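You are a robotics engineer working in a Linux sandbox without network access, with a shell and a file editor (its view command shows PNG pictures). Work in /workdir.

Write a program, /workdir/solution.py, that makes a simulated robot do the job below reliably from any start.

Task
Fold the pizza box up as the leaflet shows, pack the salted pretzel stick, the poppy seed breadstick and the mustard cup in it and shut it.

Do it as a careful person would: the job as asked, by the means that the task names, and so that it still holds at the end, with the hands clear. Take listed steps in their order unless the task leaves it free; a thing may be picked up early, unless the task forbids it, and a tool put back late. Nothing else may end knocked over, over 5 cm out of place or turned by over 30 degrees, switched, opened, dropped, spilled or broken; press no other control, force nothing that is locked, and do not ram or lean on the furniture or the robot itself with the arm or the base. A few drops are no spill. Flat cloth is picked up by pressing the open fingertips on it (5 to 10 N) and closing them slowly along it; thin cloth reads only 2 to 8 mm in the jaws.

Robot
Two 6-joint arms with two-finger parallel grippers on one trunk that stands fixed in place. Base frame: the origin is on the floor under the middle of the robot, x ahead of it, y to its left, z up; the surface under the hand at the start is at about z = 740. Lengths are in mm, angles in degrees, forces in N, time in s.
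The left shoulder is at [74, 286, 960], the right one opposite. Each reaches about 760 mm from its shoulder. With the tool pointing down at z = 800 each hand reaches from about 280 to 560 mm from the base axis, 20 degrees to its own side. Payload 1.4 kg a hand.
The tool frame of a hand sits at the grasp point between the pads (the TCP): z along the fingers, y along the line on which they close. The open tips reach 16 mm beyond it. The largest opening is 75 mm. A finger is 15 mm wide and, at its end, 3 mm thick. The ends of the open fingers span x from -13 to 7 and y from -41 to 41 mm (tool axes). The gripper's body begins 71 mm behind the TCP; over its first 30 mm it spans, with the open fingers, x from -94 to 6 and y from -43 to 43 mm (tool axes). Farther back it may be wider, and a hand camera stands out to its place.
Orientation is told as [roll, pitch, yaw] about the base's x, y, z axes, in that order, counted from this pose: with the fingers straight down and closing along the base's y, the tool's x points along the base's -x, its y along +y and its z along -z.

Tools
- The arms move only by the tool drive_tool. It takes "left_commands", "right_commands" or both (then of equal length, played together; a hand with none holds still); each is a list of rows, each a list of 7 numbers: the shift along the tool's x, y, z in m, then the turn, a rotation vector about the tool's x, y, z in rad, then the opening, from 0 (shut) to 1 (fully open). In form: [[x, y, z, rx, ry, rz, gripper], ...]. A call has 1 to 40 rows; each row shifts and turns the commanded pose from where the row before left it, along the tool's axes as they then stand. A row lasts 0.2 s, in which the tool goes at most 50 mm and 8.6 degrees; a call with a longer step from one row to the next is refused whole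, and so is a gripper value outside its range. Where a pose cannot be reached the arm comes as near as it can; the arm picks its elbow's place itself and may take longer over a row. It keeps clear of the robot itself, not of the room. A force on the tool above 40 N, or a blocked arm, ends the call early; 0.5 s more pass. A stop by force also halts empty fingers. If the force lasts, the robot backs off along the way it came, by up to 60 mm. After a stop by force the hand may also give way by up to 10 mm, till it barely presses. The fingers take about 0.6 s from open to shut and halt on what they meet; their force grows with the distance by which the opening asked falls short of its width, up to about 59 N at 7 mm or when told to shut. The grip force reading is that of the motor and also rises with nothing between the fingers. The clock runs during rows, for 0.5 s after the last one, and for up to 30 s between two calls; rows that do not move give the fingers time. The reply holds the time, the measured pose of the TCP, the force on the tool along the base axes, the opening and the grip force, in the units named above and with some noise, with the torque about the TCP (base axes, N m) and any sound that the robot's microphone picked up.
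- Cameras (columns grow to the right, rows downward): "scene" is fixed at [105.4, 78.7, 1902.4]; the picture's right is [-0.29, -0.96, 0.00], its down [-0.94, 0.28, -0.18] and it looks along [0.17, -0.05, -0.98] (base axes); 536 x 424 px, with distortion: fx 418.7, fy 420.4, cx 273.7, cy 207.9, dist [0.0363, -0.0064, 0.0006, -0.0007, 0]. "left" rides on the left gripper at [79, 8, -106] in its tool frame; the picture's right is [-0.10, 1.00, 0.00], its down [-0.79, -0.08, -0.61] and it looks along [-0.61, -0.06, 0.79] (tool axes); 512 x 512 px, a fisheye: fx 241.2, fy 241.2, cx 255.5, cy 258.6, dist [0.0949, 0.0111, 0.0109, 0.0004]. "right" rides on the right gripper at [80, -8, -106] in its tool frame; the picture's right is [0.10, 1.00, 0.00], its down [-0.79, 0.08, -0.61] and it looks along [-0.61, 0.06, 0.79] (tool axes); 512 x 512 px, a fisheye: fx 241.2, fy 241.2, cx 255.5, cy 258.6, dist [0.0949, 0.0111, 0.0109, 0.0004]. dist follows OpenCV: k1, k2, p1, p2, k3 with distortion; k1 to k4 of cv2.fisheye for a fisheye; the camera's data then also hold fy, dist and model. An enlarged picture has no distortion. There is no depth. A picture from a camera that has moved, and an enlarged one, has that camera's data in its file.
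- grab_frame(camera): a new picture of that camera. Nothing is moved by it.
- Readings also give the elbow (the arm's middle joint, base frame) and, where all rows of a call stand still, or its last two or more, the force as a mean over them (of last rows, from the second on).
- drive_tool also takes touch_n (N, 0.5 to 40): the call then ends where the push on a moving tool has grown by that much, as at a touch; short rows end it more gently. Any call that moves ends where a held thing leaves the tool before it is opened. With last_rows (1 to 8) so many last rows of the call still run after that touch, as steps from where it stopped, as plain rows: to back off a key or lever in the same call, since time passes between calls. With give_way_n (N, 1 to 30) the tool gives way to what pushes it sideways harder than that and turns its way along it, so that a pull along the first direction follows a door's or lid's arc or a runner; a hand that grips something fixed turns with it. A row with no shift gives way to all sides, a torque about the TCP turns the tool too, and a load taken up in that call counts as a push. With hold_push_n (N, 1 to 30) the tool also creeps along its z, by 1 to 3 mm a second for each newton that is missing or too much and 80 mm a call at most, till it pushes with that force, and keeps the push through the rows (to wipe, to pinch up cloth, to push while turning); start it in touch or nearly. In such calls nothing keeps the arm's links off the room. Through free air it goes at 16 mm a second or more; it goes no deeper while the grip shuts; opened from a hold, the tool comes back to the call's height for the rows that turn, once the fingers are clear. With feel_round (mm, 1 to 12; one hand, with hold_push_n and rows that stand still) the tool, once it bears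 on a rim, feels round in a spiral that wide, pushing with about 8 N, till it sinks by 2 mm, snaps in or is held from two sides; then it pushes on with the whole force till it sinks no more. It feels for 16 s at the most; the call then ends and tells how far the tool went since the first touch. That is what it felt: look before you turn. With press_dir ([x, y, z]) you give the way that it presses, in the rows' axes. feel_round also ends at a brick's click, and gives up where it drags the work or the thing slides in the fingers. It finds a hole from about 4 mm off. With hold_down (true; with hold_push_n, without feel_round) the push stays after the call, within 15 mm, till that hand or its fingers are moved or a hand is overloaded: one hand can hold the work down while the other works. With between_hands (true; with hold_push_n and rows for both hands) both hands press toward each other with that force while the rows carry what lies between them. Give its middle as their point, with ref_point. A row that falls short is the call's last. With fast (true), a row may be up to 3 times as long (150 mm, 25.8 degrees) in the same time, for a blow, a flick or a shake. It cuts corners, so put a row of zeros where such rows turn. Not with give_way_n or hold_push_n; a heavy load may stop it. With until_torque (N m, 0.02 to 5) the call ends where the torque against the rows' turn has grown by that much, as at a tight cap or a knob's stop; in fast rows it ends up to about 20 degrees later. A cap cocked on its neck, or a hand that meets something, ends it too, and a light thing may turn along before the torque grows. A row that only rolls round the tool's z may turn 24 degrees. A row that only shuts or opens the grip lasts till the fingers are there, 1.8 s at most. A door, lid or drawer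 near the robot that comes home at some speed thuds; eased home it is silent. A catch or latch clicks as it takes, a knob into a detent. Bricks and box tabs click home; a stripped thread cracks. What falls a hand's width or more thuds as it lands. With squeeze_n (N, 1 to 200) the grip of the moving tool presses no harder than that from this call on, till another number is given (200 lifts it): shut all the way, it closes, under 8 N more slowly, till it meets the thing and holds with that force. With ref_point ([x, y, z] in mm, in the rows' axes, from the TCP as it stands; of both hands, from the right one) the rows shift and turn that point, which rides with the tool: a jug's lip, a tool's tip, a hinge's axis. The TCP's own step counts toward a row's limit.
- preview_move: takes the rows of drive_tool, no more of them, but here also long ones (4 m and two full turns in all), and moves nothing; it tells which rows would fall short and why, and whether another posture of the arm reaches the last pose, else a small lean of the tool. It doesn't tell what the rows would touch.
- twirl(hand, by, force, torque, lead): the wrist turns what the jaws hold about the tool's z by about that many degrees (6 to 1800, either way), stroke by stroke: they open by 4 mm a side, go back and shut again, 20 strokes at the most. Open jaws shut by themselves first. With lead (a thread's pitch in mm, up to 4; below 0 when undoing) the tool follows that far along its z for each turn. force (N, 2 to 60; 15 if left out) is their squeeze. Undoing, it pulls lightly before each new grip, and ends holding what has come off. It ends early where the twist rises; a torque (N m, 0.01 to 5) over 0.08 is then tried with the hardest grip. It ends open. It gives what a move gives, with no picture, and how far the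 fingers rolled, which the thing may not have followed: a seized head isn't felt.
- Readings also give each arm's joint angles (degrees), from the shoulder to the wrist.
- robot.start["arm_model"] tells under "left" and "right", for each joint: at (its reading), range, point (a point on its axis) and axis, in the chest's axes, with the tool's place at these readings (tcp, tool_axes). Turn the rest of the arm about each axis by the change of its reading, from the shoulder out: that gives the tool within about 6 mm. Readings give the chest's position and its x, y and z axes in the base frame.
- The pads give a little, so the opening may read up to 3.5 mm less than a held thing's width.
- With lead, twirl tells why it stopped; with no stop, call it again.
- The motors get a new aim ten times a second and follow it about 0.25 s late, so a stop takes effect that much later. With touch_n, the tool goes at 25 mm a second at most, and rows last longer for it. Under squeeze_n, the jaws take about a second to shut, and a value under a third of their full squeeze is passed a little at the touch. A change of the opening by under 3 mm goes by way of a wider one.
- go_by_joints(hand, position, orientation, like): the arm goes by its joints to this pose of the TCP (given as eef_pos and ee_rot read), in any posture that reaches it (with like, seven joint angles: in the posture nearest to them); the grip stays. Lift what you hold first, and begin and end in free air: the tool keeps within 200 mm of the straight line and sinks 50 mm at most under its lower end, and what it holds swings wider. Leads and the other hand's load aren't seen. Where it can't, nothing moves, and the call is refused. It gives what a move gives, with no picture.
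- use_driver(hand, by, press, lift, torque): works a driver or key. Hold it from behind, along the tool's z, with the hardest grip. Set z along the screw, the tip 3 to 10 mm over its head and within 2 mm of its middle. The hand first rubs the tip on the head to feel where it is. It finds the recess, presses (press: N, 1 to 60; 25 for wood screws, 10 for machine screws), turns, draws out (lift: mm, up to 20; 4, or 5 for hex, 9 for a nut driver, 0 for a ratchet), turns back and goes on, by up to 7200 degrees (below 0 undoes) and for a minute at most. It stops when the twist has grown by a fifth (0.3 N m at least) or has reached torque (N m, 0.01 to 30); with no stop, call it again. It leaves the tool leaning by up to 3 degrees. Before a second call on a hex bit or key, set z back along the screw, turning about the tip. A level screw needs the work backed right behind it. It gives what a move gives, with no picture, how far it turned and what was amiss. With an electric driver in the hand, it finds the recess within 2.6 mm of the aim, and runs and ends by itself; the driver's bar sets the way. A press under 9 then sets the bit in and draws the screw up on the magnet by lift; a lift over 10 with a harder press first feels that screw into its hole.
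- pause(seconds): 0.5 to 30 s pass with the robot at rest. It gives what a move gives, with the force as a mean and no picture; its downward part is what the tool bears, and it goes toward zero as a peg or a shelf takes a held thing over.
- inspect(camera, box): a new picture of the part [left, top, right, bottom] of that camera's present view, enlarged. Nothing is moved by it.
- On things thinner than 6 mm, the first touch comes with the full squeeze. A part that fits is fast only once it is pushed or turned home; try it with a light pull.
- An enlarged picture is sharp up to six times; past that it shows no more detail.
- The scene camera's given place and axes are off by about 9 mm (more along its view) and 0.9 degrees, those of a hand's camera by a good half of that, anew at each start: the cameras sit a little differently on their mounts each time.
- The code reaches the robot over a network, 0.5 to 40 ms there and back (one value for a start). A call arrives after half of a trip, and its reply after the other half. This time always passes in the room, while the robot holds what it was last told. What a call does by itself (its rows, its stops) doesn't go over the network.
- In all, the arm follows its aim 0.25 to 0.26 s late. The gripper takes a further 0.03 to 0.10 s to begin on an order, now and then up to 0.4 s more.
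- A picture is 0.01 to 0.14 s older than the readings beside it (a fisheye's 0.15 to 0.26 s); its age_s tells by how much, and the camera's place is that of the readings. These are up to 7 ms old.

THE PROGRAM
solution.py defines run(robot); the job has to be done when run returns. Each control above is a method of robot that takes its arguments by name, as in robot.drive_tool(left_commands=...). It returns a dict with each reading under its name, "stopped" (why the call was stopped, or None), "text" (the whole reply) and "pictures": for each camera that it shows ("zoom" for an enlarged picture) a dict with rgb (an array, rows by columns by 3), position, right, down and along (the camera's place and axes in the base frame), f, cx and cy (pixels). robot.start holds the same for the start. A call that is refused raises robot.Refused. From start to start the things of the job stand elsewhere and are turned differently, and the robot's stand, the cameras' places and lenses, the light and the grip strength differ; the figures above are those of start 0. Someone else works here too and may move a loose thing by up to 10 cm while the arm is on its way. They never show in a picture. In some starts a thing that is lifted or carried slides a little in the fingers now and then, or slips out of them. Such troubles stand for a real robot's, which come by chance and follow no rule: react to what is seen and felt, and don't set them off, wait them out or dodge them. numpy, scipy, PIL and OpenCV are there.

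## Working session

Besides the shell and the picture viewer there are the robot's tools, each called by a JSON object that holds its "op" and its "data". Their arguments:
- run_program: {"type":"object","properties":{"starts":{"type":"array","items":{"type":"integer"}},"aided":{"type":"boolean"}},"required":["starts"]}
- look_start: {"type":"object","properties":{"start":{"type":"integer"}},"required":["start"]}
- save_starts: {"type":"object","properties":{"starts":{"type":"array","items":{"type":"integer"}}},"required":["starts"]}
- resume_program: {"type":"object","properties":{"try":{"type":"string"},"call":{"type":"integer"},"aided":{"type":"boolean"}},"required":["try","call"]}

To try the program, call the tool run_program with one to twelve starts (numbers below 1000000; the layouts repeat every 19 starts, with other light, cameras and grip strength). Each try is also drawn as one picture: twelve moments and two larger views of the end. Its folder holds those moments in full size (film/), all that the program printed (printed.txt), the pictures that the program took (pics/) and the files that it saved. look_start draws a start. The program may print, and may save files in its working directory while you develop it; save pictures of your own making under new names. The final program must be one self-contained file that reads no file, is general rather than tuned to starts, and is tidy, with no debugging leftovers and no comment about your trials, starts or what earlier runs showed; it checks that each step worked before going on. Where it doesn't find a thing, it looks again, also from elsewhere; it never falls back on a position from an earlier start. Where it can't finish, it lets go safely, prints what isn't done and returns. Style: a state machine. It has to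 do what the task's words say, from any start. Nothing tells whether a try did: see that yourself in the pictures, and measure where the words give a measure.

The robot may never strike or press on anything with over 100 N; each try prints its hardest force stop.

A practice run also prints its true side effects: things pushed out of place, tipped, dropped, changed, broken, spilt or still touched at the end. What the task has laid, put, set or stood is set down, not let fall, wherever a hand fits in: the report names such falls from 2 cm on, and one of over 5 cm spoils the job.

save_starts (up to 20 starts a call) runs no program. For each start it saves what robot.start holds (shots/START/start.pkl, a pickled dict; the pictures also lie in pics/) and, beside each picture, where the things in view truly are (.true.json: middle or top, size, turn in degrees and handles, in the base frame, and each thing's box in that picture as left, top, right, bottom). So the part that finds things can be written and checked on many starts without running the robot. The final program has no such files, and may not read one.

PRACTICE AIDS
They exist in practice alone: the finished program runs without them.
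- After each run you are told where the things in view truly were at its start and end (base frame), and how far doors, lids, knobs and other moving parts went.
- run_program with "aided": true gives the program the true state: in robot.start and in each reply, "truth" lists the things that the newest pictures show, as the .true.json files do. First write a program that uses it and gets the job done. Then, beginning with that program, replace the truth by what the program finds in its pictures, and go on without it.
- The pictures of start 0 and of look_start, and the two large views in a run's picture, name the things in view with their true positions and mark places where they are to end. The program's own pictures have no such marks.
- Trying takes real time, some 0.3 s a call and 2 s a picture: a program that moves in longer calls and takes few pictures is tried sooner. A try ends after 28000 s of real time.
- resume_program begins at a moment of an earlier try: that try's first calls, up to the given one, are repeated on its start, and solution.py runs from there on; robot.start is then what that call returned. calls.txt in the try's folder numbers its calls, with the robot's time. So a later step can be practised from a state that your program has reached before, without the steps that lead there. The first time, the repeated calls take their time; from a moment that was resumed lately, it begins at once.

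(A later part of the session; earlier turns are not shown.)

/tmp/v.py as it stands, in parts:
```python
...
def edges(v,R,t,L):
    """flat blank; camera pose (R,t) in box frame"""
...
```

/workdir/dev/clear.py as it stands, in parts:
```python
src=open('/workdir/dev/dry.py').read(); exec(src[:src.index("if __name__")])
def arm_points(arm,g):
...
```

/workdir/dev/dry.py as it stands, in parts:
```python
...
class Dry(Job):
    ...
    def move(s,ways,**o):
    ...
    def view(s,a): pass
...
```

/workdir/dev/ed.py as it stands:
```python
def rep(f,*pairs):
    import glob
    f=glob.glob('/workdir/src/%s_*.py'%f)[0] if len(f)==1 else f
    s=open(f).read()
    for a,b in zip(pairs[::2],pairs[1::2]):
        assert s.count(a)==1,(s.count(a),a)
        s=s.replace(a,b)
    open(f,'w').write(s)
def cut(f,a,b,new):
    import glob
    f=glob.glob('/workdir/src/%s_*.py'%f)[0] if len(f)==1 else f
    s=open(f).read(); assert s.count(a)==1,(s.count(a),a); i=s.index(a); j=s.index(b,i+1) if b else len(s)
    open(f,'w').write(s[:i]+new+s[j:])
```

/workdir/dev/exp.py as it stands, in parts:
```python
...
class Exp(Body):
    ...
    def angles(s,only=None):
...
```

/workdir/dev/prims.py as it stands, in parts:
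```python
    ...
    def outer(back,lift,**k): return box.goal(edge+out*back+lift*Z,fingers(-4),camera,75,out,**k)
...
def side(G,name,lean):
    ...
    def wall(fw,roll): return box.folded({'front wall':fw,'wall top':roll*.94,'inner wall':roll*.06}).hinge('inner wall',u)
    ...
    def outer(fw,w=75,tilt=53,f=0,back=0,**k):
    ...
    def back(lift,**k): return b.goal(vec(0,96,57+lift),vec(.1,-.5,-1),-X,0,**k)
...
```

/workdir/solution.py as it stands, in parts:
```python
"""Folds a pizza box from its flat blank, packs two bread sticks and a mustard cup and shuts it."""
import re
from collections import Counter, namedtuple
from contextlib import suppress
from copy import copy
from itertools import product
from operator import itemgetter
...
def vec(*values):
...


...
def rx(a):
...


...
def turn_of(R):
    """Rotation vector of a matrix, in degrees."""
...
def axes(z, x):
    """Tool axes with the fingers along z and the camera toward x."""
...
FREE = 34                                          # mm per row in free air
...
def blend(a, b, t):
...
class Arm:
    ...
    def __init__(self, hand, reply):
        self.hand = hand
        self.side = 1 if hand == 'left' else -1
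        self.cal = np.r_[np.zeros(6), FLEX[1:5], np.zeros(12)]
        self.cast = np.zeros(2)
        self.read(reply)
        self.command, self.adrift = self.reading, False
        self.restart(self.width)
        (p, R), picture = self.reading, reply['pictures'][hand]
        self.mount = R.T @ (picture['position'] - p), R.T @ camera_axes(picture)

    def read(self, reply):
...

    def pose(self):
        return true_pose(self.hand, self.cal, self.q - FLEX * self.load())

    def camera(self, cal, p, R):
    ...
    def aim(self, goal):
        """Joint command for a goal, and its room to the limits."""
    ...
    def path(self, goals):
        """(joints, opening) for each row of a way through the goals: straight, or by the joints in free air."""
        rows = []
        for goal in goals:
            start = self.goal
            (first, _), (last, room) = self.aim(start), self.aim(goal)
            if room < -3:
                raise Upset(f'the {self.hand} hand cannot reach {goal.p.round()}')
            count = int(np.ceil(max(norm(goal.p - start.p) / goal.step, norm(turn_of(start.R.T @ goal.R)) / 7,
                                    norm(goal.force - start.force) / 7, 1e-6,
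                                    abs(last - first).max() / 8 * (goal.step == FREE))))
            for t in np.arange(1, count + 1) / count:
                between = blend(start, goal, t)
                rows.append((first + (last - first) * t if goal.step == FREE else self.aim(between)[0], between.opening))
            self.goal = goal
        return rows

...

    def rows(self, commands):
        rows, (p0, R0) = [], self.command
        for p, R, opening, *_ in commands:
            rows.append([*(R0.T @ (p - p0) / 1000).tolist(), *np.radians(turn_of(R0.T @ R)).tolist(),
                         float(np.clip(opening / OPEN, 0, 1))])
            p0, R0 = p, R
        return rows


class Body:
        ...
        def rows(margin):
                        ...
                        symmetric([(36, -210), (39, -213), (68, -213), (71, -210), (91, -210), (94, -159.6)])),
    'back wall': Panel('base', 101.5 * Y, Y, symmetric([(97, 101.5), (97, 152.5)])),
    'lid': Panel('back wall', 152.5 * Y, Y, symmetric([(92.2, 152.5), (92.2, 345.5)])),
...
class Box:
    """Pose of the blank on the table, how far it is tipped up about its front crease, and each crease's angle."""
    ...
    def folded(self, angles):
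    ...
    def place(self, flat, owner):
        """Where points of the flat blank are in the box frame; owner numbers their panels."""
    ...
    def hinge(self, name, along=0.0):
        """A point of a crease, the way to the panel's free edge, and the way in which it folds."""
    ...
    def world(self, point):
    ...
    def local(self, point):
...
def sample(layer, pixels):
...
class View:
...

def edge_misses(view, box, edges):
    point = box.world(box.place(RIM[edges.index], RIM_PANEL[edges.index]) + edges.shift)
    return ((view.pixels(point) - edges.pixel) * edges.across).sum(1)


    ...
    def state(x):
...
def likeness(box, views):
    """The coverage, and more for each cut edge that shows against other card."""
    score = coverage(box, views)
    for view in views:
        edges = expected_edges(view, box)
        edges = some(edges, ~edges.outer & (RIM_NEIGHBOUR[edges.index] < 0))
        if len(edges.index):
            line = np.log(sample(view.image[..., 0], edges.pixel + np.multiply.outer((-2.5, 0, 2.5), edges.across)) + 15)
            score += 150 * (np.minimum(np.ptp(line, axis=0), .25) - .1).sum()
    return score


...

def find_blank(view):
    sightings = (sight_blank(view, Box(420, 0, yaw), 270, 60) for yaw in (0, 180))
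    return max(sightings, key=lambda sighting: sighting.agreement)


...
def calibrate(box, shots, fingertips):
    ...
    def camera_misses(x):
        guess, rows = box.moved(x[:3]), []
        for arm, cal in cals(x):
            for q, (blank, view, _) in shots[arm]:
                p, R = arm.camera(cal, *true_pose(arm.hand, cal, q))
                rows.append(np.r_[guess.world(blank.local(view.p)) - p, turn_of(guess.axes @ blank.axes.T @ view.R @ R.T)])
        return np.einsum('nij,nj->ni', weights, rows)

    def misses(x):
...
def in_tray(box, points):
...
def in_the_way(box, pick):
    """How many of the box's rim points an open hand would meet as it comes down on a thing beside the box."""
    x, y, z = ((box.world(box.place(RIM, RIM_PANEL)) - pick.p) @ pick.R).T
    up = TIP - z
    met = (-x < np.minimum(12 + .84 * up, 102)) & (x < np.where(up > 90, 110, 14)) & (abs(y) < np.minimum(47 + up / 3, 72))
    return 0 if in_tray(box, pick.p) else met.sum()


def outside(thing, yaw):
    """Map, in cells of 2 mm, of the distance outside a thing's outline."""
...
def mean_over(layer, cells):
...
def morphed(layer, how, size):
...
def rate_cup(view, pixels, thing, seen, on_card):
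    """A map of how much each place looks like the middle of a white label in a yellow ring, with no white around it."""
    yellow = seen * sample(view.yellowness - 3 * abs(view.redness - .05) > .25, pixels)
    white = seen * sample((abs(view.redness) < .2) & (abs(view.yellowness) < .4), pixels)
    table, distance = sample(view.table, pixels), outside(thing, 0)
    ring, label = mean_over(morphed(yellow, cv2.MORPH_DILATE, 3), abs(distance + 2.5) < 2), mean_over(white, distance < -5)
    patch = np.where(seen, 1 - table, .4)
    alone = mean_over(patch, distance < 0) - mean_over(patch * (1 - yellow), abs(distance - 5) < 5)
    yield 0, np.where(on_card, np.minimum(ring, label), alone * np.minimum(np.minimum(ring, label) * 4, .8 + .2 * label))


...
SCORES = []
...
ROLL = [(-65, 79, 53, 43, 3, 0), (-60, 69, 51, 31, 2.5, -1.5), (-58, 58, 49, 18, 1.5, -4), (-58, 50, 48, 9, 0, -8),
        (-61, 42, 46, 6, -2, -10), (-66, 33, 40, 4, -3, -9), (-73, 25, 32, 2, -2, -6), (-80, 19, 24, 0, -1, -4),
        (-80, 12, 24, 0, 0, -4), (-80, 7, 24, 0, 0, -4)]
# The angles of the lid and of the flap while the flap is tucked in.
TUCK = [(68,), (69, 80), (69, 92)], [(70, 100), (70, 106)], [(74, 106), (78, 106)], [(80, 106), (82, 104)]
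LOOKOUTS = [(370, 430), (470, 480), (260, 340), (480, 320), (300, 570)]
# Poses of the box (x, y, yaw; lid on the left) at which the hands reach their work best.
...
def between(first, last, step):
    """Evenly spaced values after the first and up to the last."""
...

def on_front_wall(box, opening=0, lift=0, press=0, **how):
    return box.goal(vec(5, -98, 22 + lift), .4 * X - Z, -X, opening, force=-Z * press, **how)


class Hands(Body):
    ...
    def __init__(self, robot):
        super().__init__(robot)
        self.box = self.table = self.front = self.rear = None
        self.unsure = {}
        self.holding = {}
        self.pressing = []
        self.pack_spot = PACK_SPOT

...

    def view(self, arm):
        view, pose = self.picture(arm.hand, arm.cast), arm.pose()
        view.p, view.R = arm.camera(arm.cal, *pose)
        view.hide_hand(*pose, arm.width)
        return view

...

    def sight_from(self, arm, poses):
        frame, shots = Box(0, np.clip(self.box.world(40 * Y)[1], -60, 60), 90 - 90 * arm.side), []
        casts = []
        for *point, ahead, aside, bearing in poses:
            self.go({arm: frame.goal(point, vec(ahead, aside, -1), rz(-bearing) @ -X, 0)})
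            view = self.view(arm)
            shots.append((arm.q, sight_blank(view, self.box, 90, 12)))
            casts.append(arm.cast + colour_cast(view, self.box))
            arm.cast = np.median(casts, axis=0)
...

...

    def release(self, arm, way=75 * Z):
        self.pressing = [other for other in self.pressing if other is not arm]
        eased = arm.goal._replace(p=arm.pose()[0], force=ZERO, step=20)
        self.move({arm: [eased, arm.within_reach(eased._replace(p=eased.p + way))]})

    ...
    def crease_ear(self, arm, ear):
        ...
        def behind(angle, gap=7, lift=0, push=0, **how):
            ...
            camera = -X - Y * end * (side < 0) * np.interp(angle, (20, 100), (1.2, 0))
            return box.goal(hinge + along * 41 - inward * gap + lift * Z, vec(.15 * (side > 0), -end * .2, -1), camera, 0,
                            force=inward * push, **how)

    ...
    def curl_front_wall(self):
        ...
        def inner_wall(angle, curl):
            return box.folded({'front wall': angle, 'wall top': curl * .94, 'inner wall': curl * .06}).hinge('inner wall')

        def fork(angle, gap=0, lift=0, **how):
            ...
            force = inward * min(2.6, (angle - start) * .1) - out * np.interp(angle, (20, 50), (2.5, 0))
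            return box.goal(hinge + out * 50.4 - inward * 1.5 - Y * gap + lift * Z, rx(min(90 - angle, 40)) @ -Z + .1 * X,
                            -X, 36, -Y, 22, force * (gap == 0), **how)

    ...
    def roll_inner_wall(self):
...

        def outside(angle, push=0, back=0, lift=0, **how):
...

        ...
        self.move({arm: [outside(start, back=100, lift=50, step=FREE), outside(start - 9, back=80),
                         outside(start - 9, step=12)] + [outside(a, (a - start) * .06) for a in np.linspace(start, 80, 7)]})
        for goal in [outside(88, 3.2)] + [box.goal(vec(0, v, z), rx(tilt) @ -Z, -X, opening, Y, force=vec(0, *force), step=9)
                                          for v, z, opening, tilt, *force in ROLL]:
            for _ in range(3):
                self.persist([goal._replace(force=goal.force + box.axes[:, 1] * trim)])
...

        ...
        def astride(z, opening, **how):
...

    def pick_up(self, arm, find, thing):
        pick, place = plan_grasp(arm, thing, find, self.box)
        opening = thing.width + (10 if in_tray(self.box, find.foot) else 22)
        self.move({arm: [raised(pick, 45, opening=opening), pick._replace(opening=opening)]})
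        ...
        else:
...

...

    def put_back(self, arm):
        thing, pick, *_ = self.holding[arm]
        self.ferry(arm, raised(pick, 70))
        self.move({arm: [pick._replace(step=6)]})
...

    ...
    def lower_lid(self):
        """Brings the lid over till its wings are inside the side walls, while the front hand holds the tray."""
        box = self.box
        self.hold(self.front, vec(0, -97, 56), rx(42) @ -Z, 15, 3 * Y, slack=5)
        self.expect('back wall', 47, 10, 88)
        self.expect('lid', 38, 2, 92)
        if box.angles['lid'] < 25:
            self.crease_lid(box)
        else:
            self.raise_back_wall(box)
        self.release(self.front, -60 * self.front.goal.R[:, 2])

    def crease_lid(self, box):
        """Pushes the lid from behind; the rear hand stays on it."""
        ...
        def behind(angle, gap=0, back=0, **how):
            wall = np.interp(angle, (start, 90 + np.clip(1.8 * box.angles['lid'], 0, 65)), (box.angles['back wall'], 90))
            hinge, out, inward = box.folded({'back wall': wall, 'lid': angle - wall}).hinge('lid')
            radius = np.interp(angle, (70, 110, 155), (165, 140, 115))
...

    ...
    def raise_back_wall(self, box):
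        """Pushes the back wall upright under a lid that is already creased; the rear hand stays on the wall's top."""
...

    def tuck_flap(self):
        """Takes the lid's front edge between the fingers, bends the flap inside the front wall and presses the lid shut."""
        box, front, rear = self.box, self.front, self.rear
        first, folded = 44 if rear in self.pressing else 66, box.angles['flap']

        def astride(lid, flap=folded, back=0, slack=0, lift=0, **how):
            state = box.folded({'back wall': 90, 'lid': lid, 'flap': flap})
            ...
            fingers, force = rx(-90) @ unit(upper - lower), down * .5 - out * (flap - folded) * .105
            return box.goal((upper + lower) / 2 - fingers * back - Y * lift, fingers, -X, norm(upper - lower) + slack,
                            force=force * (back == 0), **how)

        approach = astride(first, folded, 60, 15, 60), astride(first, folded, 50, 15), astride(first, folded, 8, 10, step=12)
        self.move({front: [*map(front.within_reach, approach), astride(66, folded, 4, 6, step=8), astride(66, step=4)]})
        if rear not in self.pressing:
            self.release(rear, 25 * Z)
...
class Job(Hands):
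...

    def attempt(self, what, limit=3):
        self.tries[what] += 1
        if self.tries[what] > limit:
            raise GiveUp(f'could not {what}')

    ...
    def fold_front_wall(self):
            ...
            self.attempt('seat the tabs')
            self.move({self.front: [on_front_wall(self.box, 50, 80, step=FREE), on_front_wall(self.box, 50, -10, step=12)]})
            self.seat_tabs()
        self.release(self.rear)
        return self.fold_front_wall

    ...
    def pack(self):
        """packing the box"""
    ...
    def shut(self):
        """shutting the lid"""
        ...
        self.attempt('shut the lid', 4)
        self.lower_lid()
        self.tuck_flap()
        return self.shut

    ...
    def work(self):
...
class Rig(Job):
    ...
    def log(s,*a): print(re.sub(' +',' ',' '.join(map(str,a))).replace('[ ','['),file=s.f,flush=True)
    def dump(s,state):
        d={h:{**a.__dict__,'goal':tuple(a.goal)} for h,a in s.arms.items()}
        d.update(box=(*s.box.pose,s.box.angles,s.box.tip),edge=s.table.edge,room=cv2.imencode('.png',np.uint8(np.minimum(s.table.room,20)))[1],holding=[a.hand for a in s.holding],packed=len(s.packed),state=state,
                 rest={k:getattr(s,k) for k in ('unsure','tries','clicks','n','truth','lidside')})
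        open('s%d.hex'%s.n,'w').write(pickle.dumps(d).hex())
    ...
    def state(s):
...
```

View /workdir/runs/092_start52/film.png

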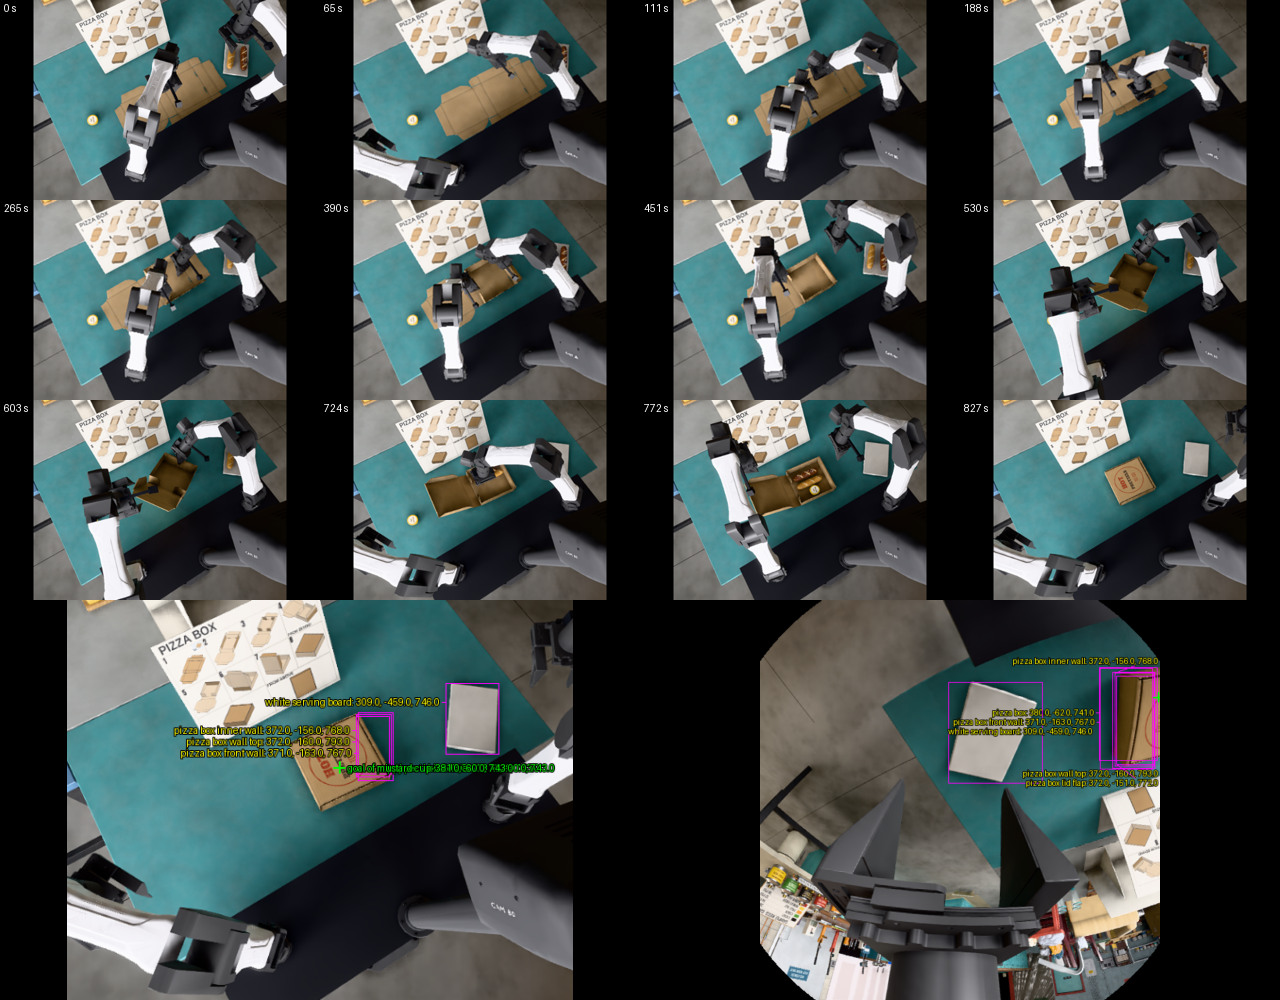

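```bash
cd /workdir && cat > e.py <<'EOF'
exec(open('dev/ed.py').read())
rep('a','''"""Folds a pizza box from its flat blank, packs two bread sticks and a mustard cup and shuts it."""''',
'''"""Folds a pizza box from its flat blank, packs two bread sticks and a mustard cup and shuts it.

The flat blank serves as the target on which both arms and their cameras are calibrated. From then on a hinged
model of the blank is fitted to the pictures after every fold, which tells where the box stands and how far each
crease has stayed folded. Card springs back, so each crease is bent past its angle and held there for a while.
"""''')
rep('b','''                between = blend(start, goal, t)
                rows.append((first + (last - first) * t if goal.step == FREE else self.aim(between)[0], between.opening))
''','''                stage = blend(start, goal, t)
                rows.append((first + (last - first) * t if goal.step == FREE else self.aim(stage)[0], stage.opening))
''','''    def pose(self):
''','''    def pose(self):
        """Where the tool truly is."""
''','''    def rows(self, commands):
''','''    def rows(self, commands):
        """The rows of drive_tool that lead through these commanded poses."""
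''','''        self.cast = np.zeros(2)
''','''        self.cast = np.zeros(2)   # of the camera's colours
''')
rep('d','''            line = np.log(sample(view.image[..., 0], edges.pixel + np.multiply.outer((-2.5, 0, 2.5), edges.across)) + 15)
''','''            pixels = edges.pixel + np.multiply.outer((-2.5, 0, 2.5), edges.across)
            line = np.log(sample(view.image[..., 0], pixels) + 15)
''','''def edge_misses(view, box, edges):
''','''def edge_misses(view, box, edges):
    """By how many pixels the box's rim lies beside each edge."""
''','''def find_blank(view):
''','''def find_blank(view):
    """The flat blank anywhere within reach, with its lid to either side."""
''')
rep('e','''                rows.append(np.r_[guess.world(blank.local(view.p)) - p, turn_of(guess.axes @ blank.axes.T @ view.R @ R.T)])
''','''                rows.append(np.r_[guess.world(blank.local(view.p)) - p,
                                  turn_of(guess.axes @ blank.axes.T @ view.R @ R.T)])
''')
rep('f','''    met = (-x < np.minimum(12 + .84 * up, 102)) & (x < np.where(up > 90, 110, 14)) & (abs(y) < np.minimum(47 + up / 3, 72))
    return 0 if in_tray(box, pick.p) else met.sum()
''','''    back, camera, side = np.minimum(12 + .84 * up, 102), np.where(up > 90, 110, 14), np.minimum(47 + up / 3, 72)
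    return 0 if in_tray(box, pick.p) else ((-back < x) & (x < camera) & (abs(y) < side)).sum()
''','''    ring, label = mean_over(morphed(yellow, cv2.MORPH_DILATE, 3), abs(distance + 2.5) < 2), mean_over(white, distance < -5)
''','''    label = mean_over(white, distance < -5)
    ringed = np.minimum(label, mean_over(morphed(yellow, cv2.MORPH_DILATE, 3), abs(distance + 2.5) < 2))
''','''np.where(on_card, np.minimum(ring, label), alone * np.minimum(np.minimum(ring, label) * 4, .8 + .2 * label))''',
'''np.where(on_card, ringed, alone * np.minimum(4 * ringed, .8 + .2 * label))''')
rep('g','''            return box.goal(hinge + along * 41 - inward * gap + lift * Z, vec(.15 * (side > 0), -end * .2, -1), camera, 0,
                            force=inward * push, **how)''','''            return box.goal(hinge + along * 41 - inward * gap + lift * Z, vec(.15 * (side > 0), -end * .2, -1),
                            camera, 0, force=inward * push, **how)''',
'''            return box.folded({'front wall': angle, 'wall top': curl * .94, 'inner wall': curl * .06}).hinge('inner wall')
''','''            state = box.folded({'front wall': angle, 'wall top': curl * .94, 'inner wall': curl * .06})
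            return state.hinge('inner wall')
''','''            return box.goal(hinge + out * 50.4 - inward * 1.5 - Y * gap + lift * Z, rx(min(90 - angle, 40)) @ -Z + .1 * X,
                            -X, 36, -Y, 22, force * (gap == 0), **how)''','''            return box.goal(hinge + out * 50.4 - inward * 1.5 - Y * gap + lift * Z,
                            rx(min(90 - angle, 40)) @ -Z + .1 * X, -X, 36, -Y, 22, force * (gap == 0), **how)''',
'''                         outside(start - 9, step=12)] + [outside(a, (a - start) * .06) for a in np.linspace(start, 80, 7)]})
        for goal in [outside(88, 3.2)] + [box.goal(vec(0, v, z), rx(tilt) @ -Z, -X, opening, Y, force=vec(0, *force), step=9)
                                          for v, z, opening, tilt, *force in ROLL]:
''','''                         outside(start - 9, step=12),
                         *(outside(angle, (angle - start) * .06) for angle in np.linspace(start, 80, 7))]})
        rolling = [box.goal(vec(0, v, z), rx(tilt) @ -Z, -X, opening, Y, force=vec(0, *force), step=9)
                   for v, z, opening, tilt, *force in ROLL]
        for goal in outside(88, 3.2), *rolling:
''','''            wall = np.interp(angle, (start, 90 + np.clip(1.8 * box.angles['lid'], 0, 65)), (box.angles['back wall'], 90))
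''','''            wall = np.interp(angle, (start, 90 + 1.8 * max(box.angles['lid'], 0)), (box.angles['back wall'], 90))
''','''    def tuck_flap(self):
        """Takes the lid's front edge between the fingers, bends the flap inside the front wall and presses the lid shut."""
''','''    def tuck_flap(self, first):
        """Forks the edge of the lid at this angle, bends the flap inside the front wall and presses the lid shut."""
''','''        first, folded = 44 if rear in self.pressing else 66, box.angles['flap']
''','''        folded = box.angles['flap']
''','''        approach = astride(first, folded, 60, 15, 60), astride(first, folded, 50, 15), astride(first, folded, 8, 10, step=12)
        self.move({front: [*map(front.within_reach, approach), astride(66, folded, 4, 6, step=8), astride(66, step=4)]})
''','''        approach = (astride(first, back=60, slack=15, ahead=60), astride(first, back=50, slack=15),
                    astride(first, back=8, slack=10, step=12), astride(AJAR, back=4, slack=6, step=8))
        self.move({front: [*map(front.within_reach, approach), astride(AJAR, step=4)]})
''','def astride(lid, flap=folded, back=0, slack=0, lift=0, **how):','def astride(lid, flap=folded, back=0, slack=0, ahead=0, **how):',
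'fingers * back - Y * lift, fingers','fingers * back - Y * ahead, fingers',
'''# The angles of the lid and of the flap while the flap is tucked in.
''','''# The lid's angle before the flap is tucked in, and the angles of both in the stages of tucking.
AJAR = 66
''','''        """Brings the lid over till its wings are inside the side walls, while the front hand holds the tray."""
        box = self.box
''','''        """Brings the lid over till its wings are inside the side walls; returns the angle of its crease."""
        box = self.box
        creased = box.angles['lid'] > 30
''','''        if box.angles['lid'] < 25:
            self.crease_lid(box)
        else:
            self.raise_back_wall(box)
        self.release(self.front, -60 * self.front.goal.R[:, 2])
''','''        if creased:
            self.raise_back_wall(box)
        else:
            self.crease_lid(box)
        self.release(self.front, -60 * self.front.goal.R[:, 2])
        return min(box.angles['lid'], AJAR) if creased else AJAR
''','''def on_front_wall(box, opening=0, lift=0, press=0, **how):
''','''def on_front_wall(box, opening=0, lift=0, press=0, **how):
    """Goal for a grip on the middle of the finished front wall."""
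''','''    def view(self, arm):
''','''    def view(self, arm):
        """A new picture from a hand, with the camera at its calibrated place."""
''','''    def sight_from(self, arm, poses):
        frame, shots = Box(0, np.clip(self.box.world(40 * Y)[1], -60, 60), 90 - 90 * arm.side), []
        casts = []
''','''    def sight_from(self, arm, poses):
        """Joint readings and sighting at each of these poses that shows the blank well."""
        frame = Box(0, np.clip(self.box.world(40 * Y)[1], -60, 60), 90 - 90 * arm.side)
        shots, casts = [], []
''','''    def release(self, arm, way=75 * Z):
''','''    def release(self, arm, way=75 * Z):
        """Eases a hand's push off and draws it back."""
''','''    def pick_up(self, arm, find, thing):
''','''    def pick_up(self, arm, find, thing):
        """Grips a thing gently and lifts it if the opening suits its width."""
''','''    def put_back(self, arm):
''','''    def put_back(self, arm):
        """Sets the held thing down where it was taken."""
''','''LOOKOUTS = [''','''# Places (x, and the way toward its own side) from which a hand looks for the things to pack.
LOOKOUTS = [''','''        self.box = self.table = self.front = self.rear = None
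        self.unsure = {}
        self.holding = {}
        self.pressing = []
''','''        self.box = self.table = None
        self.front = self.rear = None   # the arms at the front wall's end and at the lid's end
        self.unsure = {}                # the angles to try at the next look, for the creases last worked on
        self.holding = {}               # what each arm has in its fingers: 'box' or a Load
        self.pressing = []              # the arms that hold the box down
''')
rep('h','''            self.move({self.front: [on_front_wall(self.box, 50, 80, step=FREE), on_front_wall(self.box, 50, -10, step=12)]})
''','''            self.move({self.front: [on_front_wall(self.box, 50, 80, step=FREE),
                                    on_front_wall(self.box, 50, -10, step=12)]})
''','''        self.lower_lid()
        self.tuck_flap()
''','''        self.tuck_flap(self.lower_lid())
''','''    def attempt(self, what, limit=3):
''','''    def attempt(self, what, limit=3):
        """Counts a try at a step and gives up after too many."""
''')
EOF
python3 e.py; awk 'length>120{print FILENAME": "FNR": "length": "$0}' src/*.py; python3 dev/dry.py 2>&1 | grep -v "{}" | grep -v "{'sight_from .': ([^)]*)}"; cat > t.py <<'EOF'
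import sys; sys.argv=['x']
exec(open('/workdir/dev/dry.py').read())
for n in 0,7,13:
    d=Dry(n); d.work(); d.worst={}
    for bw,lid in (53,50),(45,31),(87,80):
        d.box=d.box.folded({'back wall':bw,'lid':lid,'flap':60}); d.tuck_flap(d.lower_lid())
    print(n,d.worst,dict(d.tries))
d.report(d.fold_flap,'x'); d.report(d.let_go,'y')
EOF
python3 t.py; python3 build.py > solution.py; python3 -m py_compile solution.py
```

```text
0 {} {'move the box': 3, 'fold the near side': 2, 'fold the far side': 2, 'fold the back ears': 1, 'fold the front ears': 1, 'start the front wall': 1, 'curl the front wall': 1, 'roll the inner wall over': 1, 'fold the back wall': 1, 'fold the near wing': 1, 'fold the far wing': 1, 'fold the flap': 1, 'pack the salted pretzel stick': 1, 'pack the poppy seed breadstick': 1, 'pack the mustard cup': 1, 'shut the lid': 1}
7 {} {'fold the far side': 2, 'move the box': 1, 'fold the near side': 2, 'fold the back ears': 1, 'fold the front ears': 1, 'start the front wall': 1, 'curl the front wall': 1, 'roll the inner wall over': 1, 'fold the back wall': 1, 'fold the near wing': 1, 'fold the far wing': 1, 'fold the flap': 1, 'pack the salted pretzel stick': 1, 'pack the poppy seed breadstick': 1, 'pack the mustard cup': 1, 'shut the lid': 1}
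13 {} {'move the box': 3, 'fold the near side': 2, 'fold the far side': 2, 'fold the back ears': 1, 'fold the front ears': 1, 'start the front wall': 1, 'curl the front wall': 1, 'roll the inner wall over': 1, 'fold the back wall': 1, 'fold the near wing': 1, 'fold the far wing': 1, 'fold the flap': 1, 'pack the salted pretzel stick': 1, 'pack the poppy seed breadstick': 1, 'pack the mustard cup': 1, 'shut the lid': 1}
Stopped: x. Not done: folding the lid's flap; packing the box; shutting the lid.
Stopped: y. Not done: setting down what is held and taking the hands clear.
```

```bash
cd /workdir; ls runs | tail -4; python3 build.py | cmp - solution.py && echo "solution.py is the clean build"; grep -c "SCORES\|truth\|open(" solution.py; wc solution.py
```

```text
092_start52
092_start53
092_start54
092_start55
solution.py is the clean build
0
 1889 10984 89449 solution.py
```

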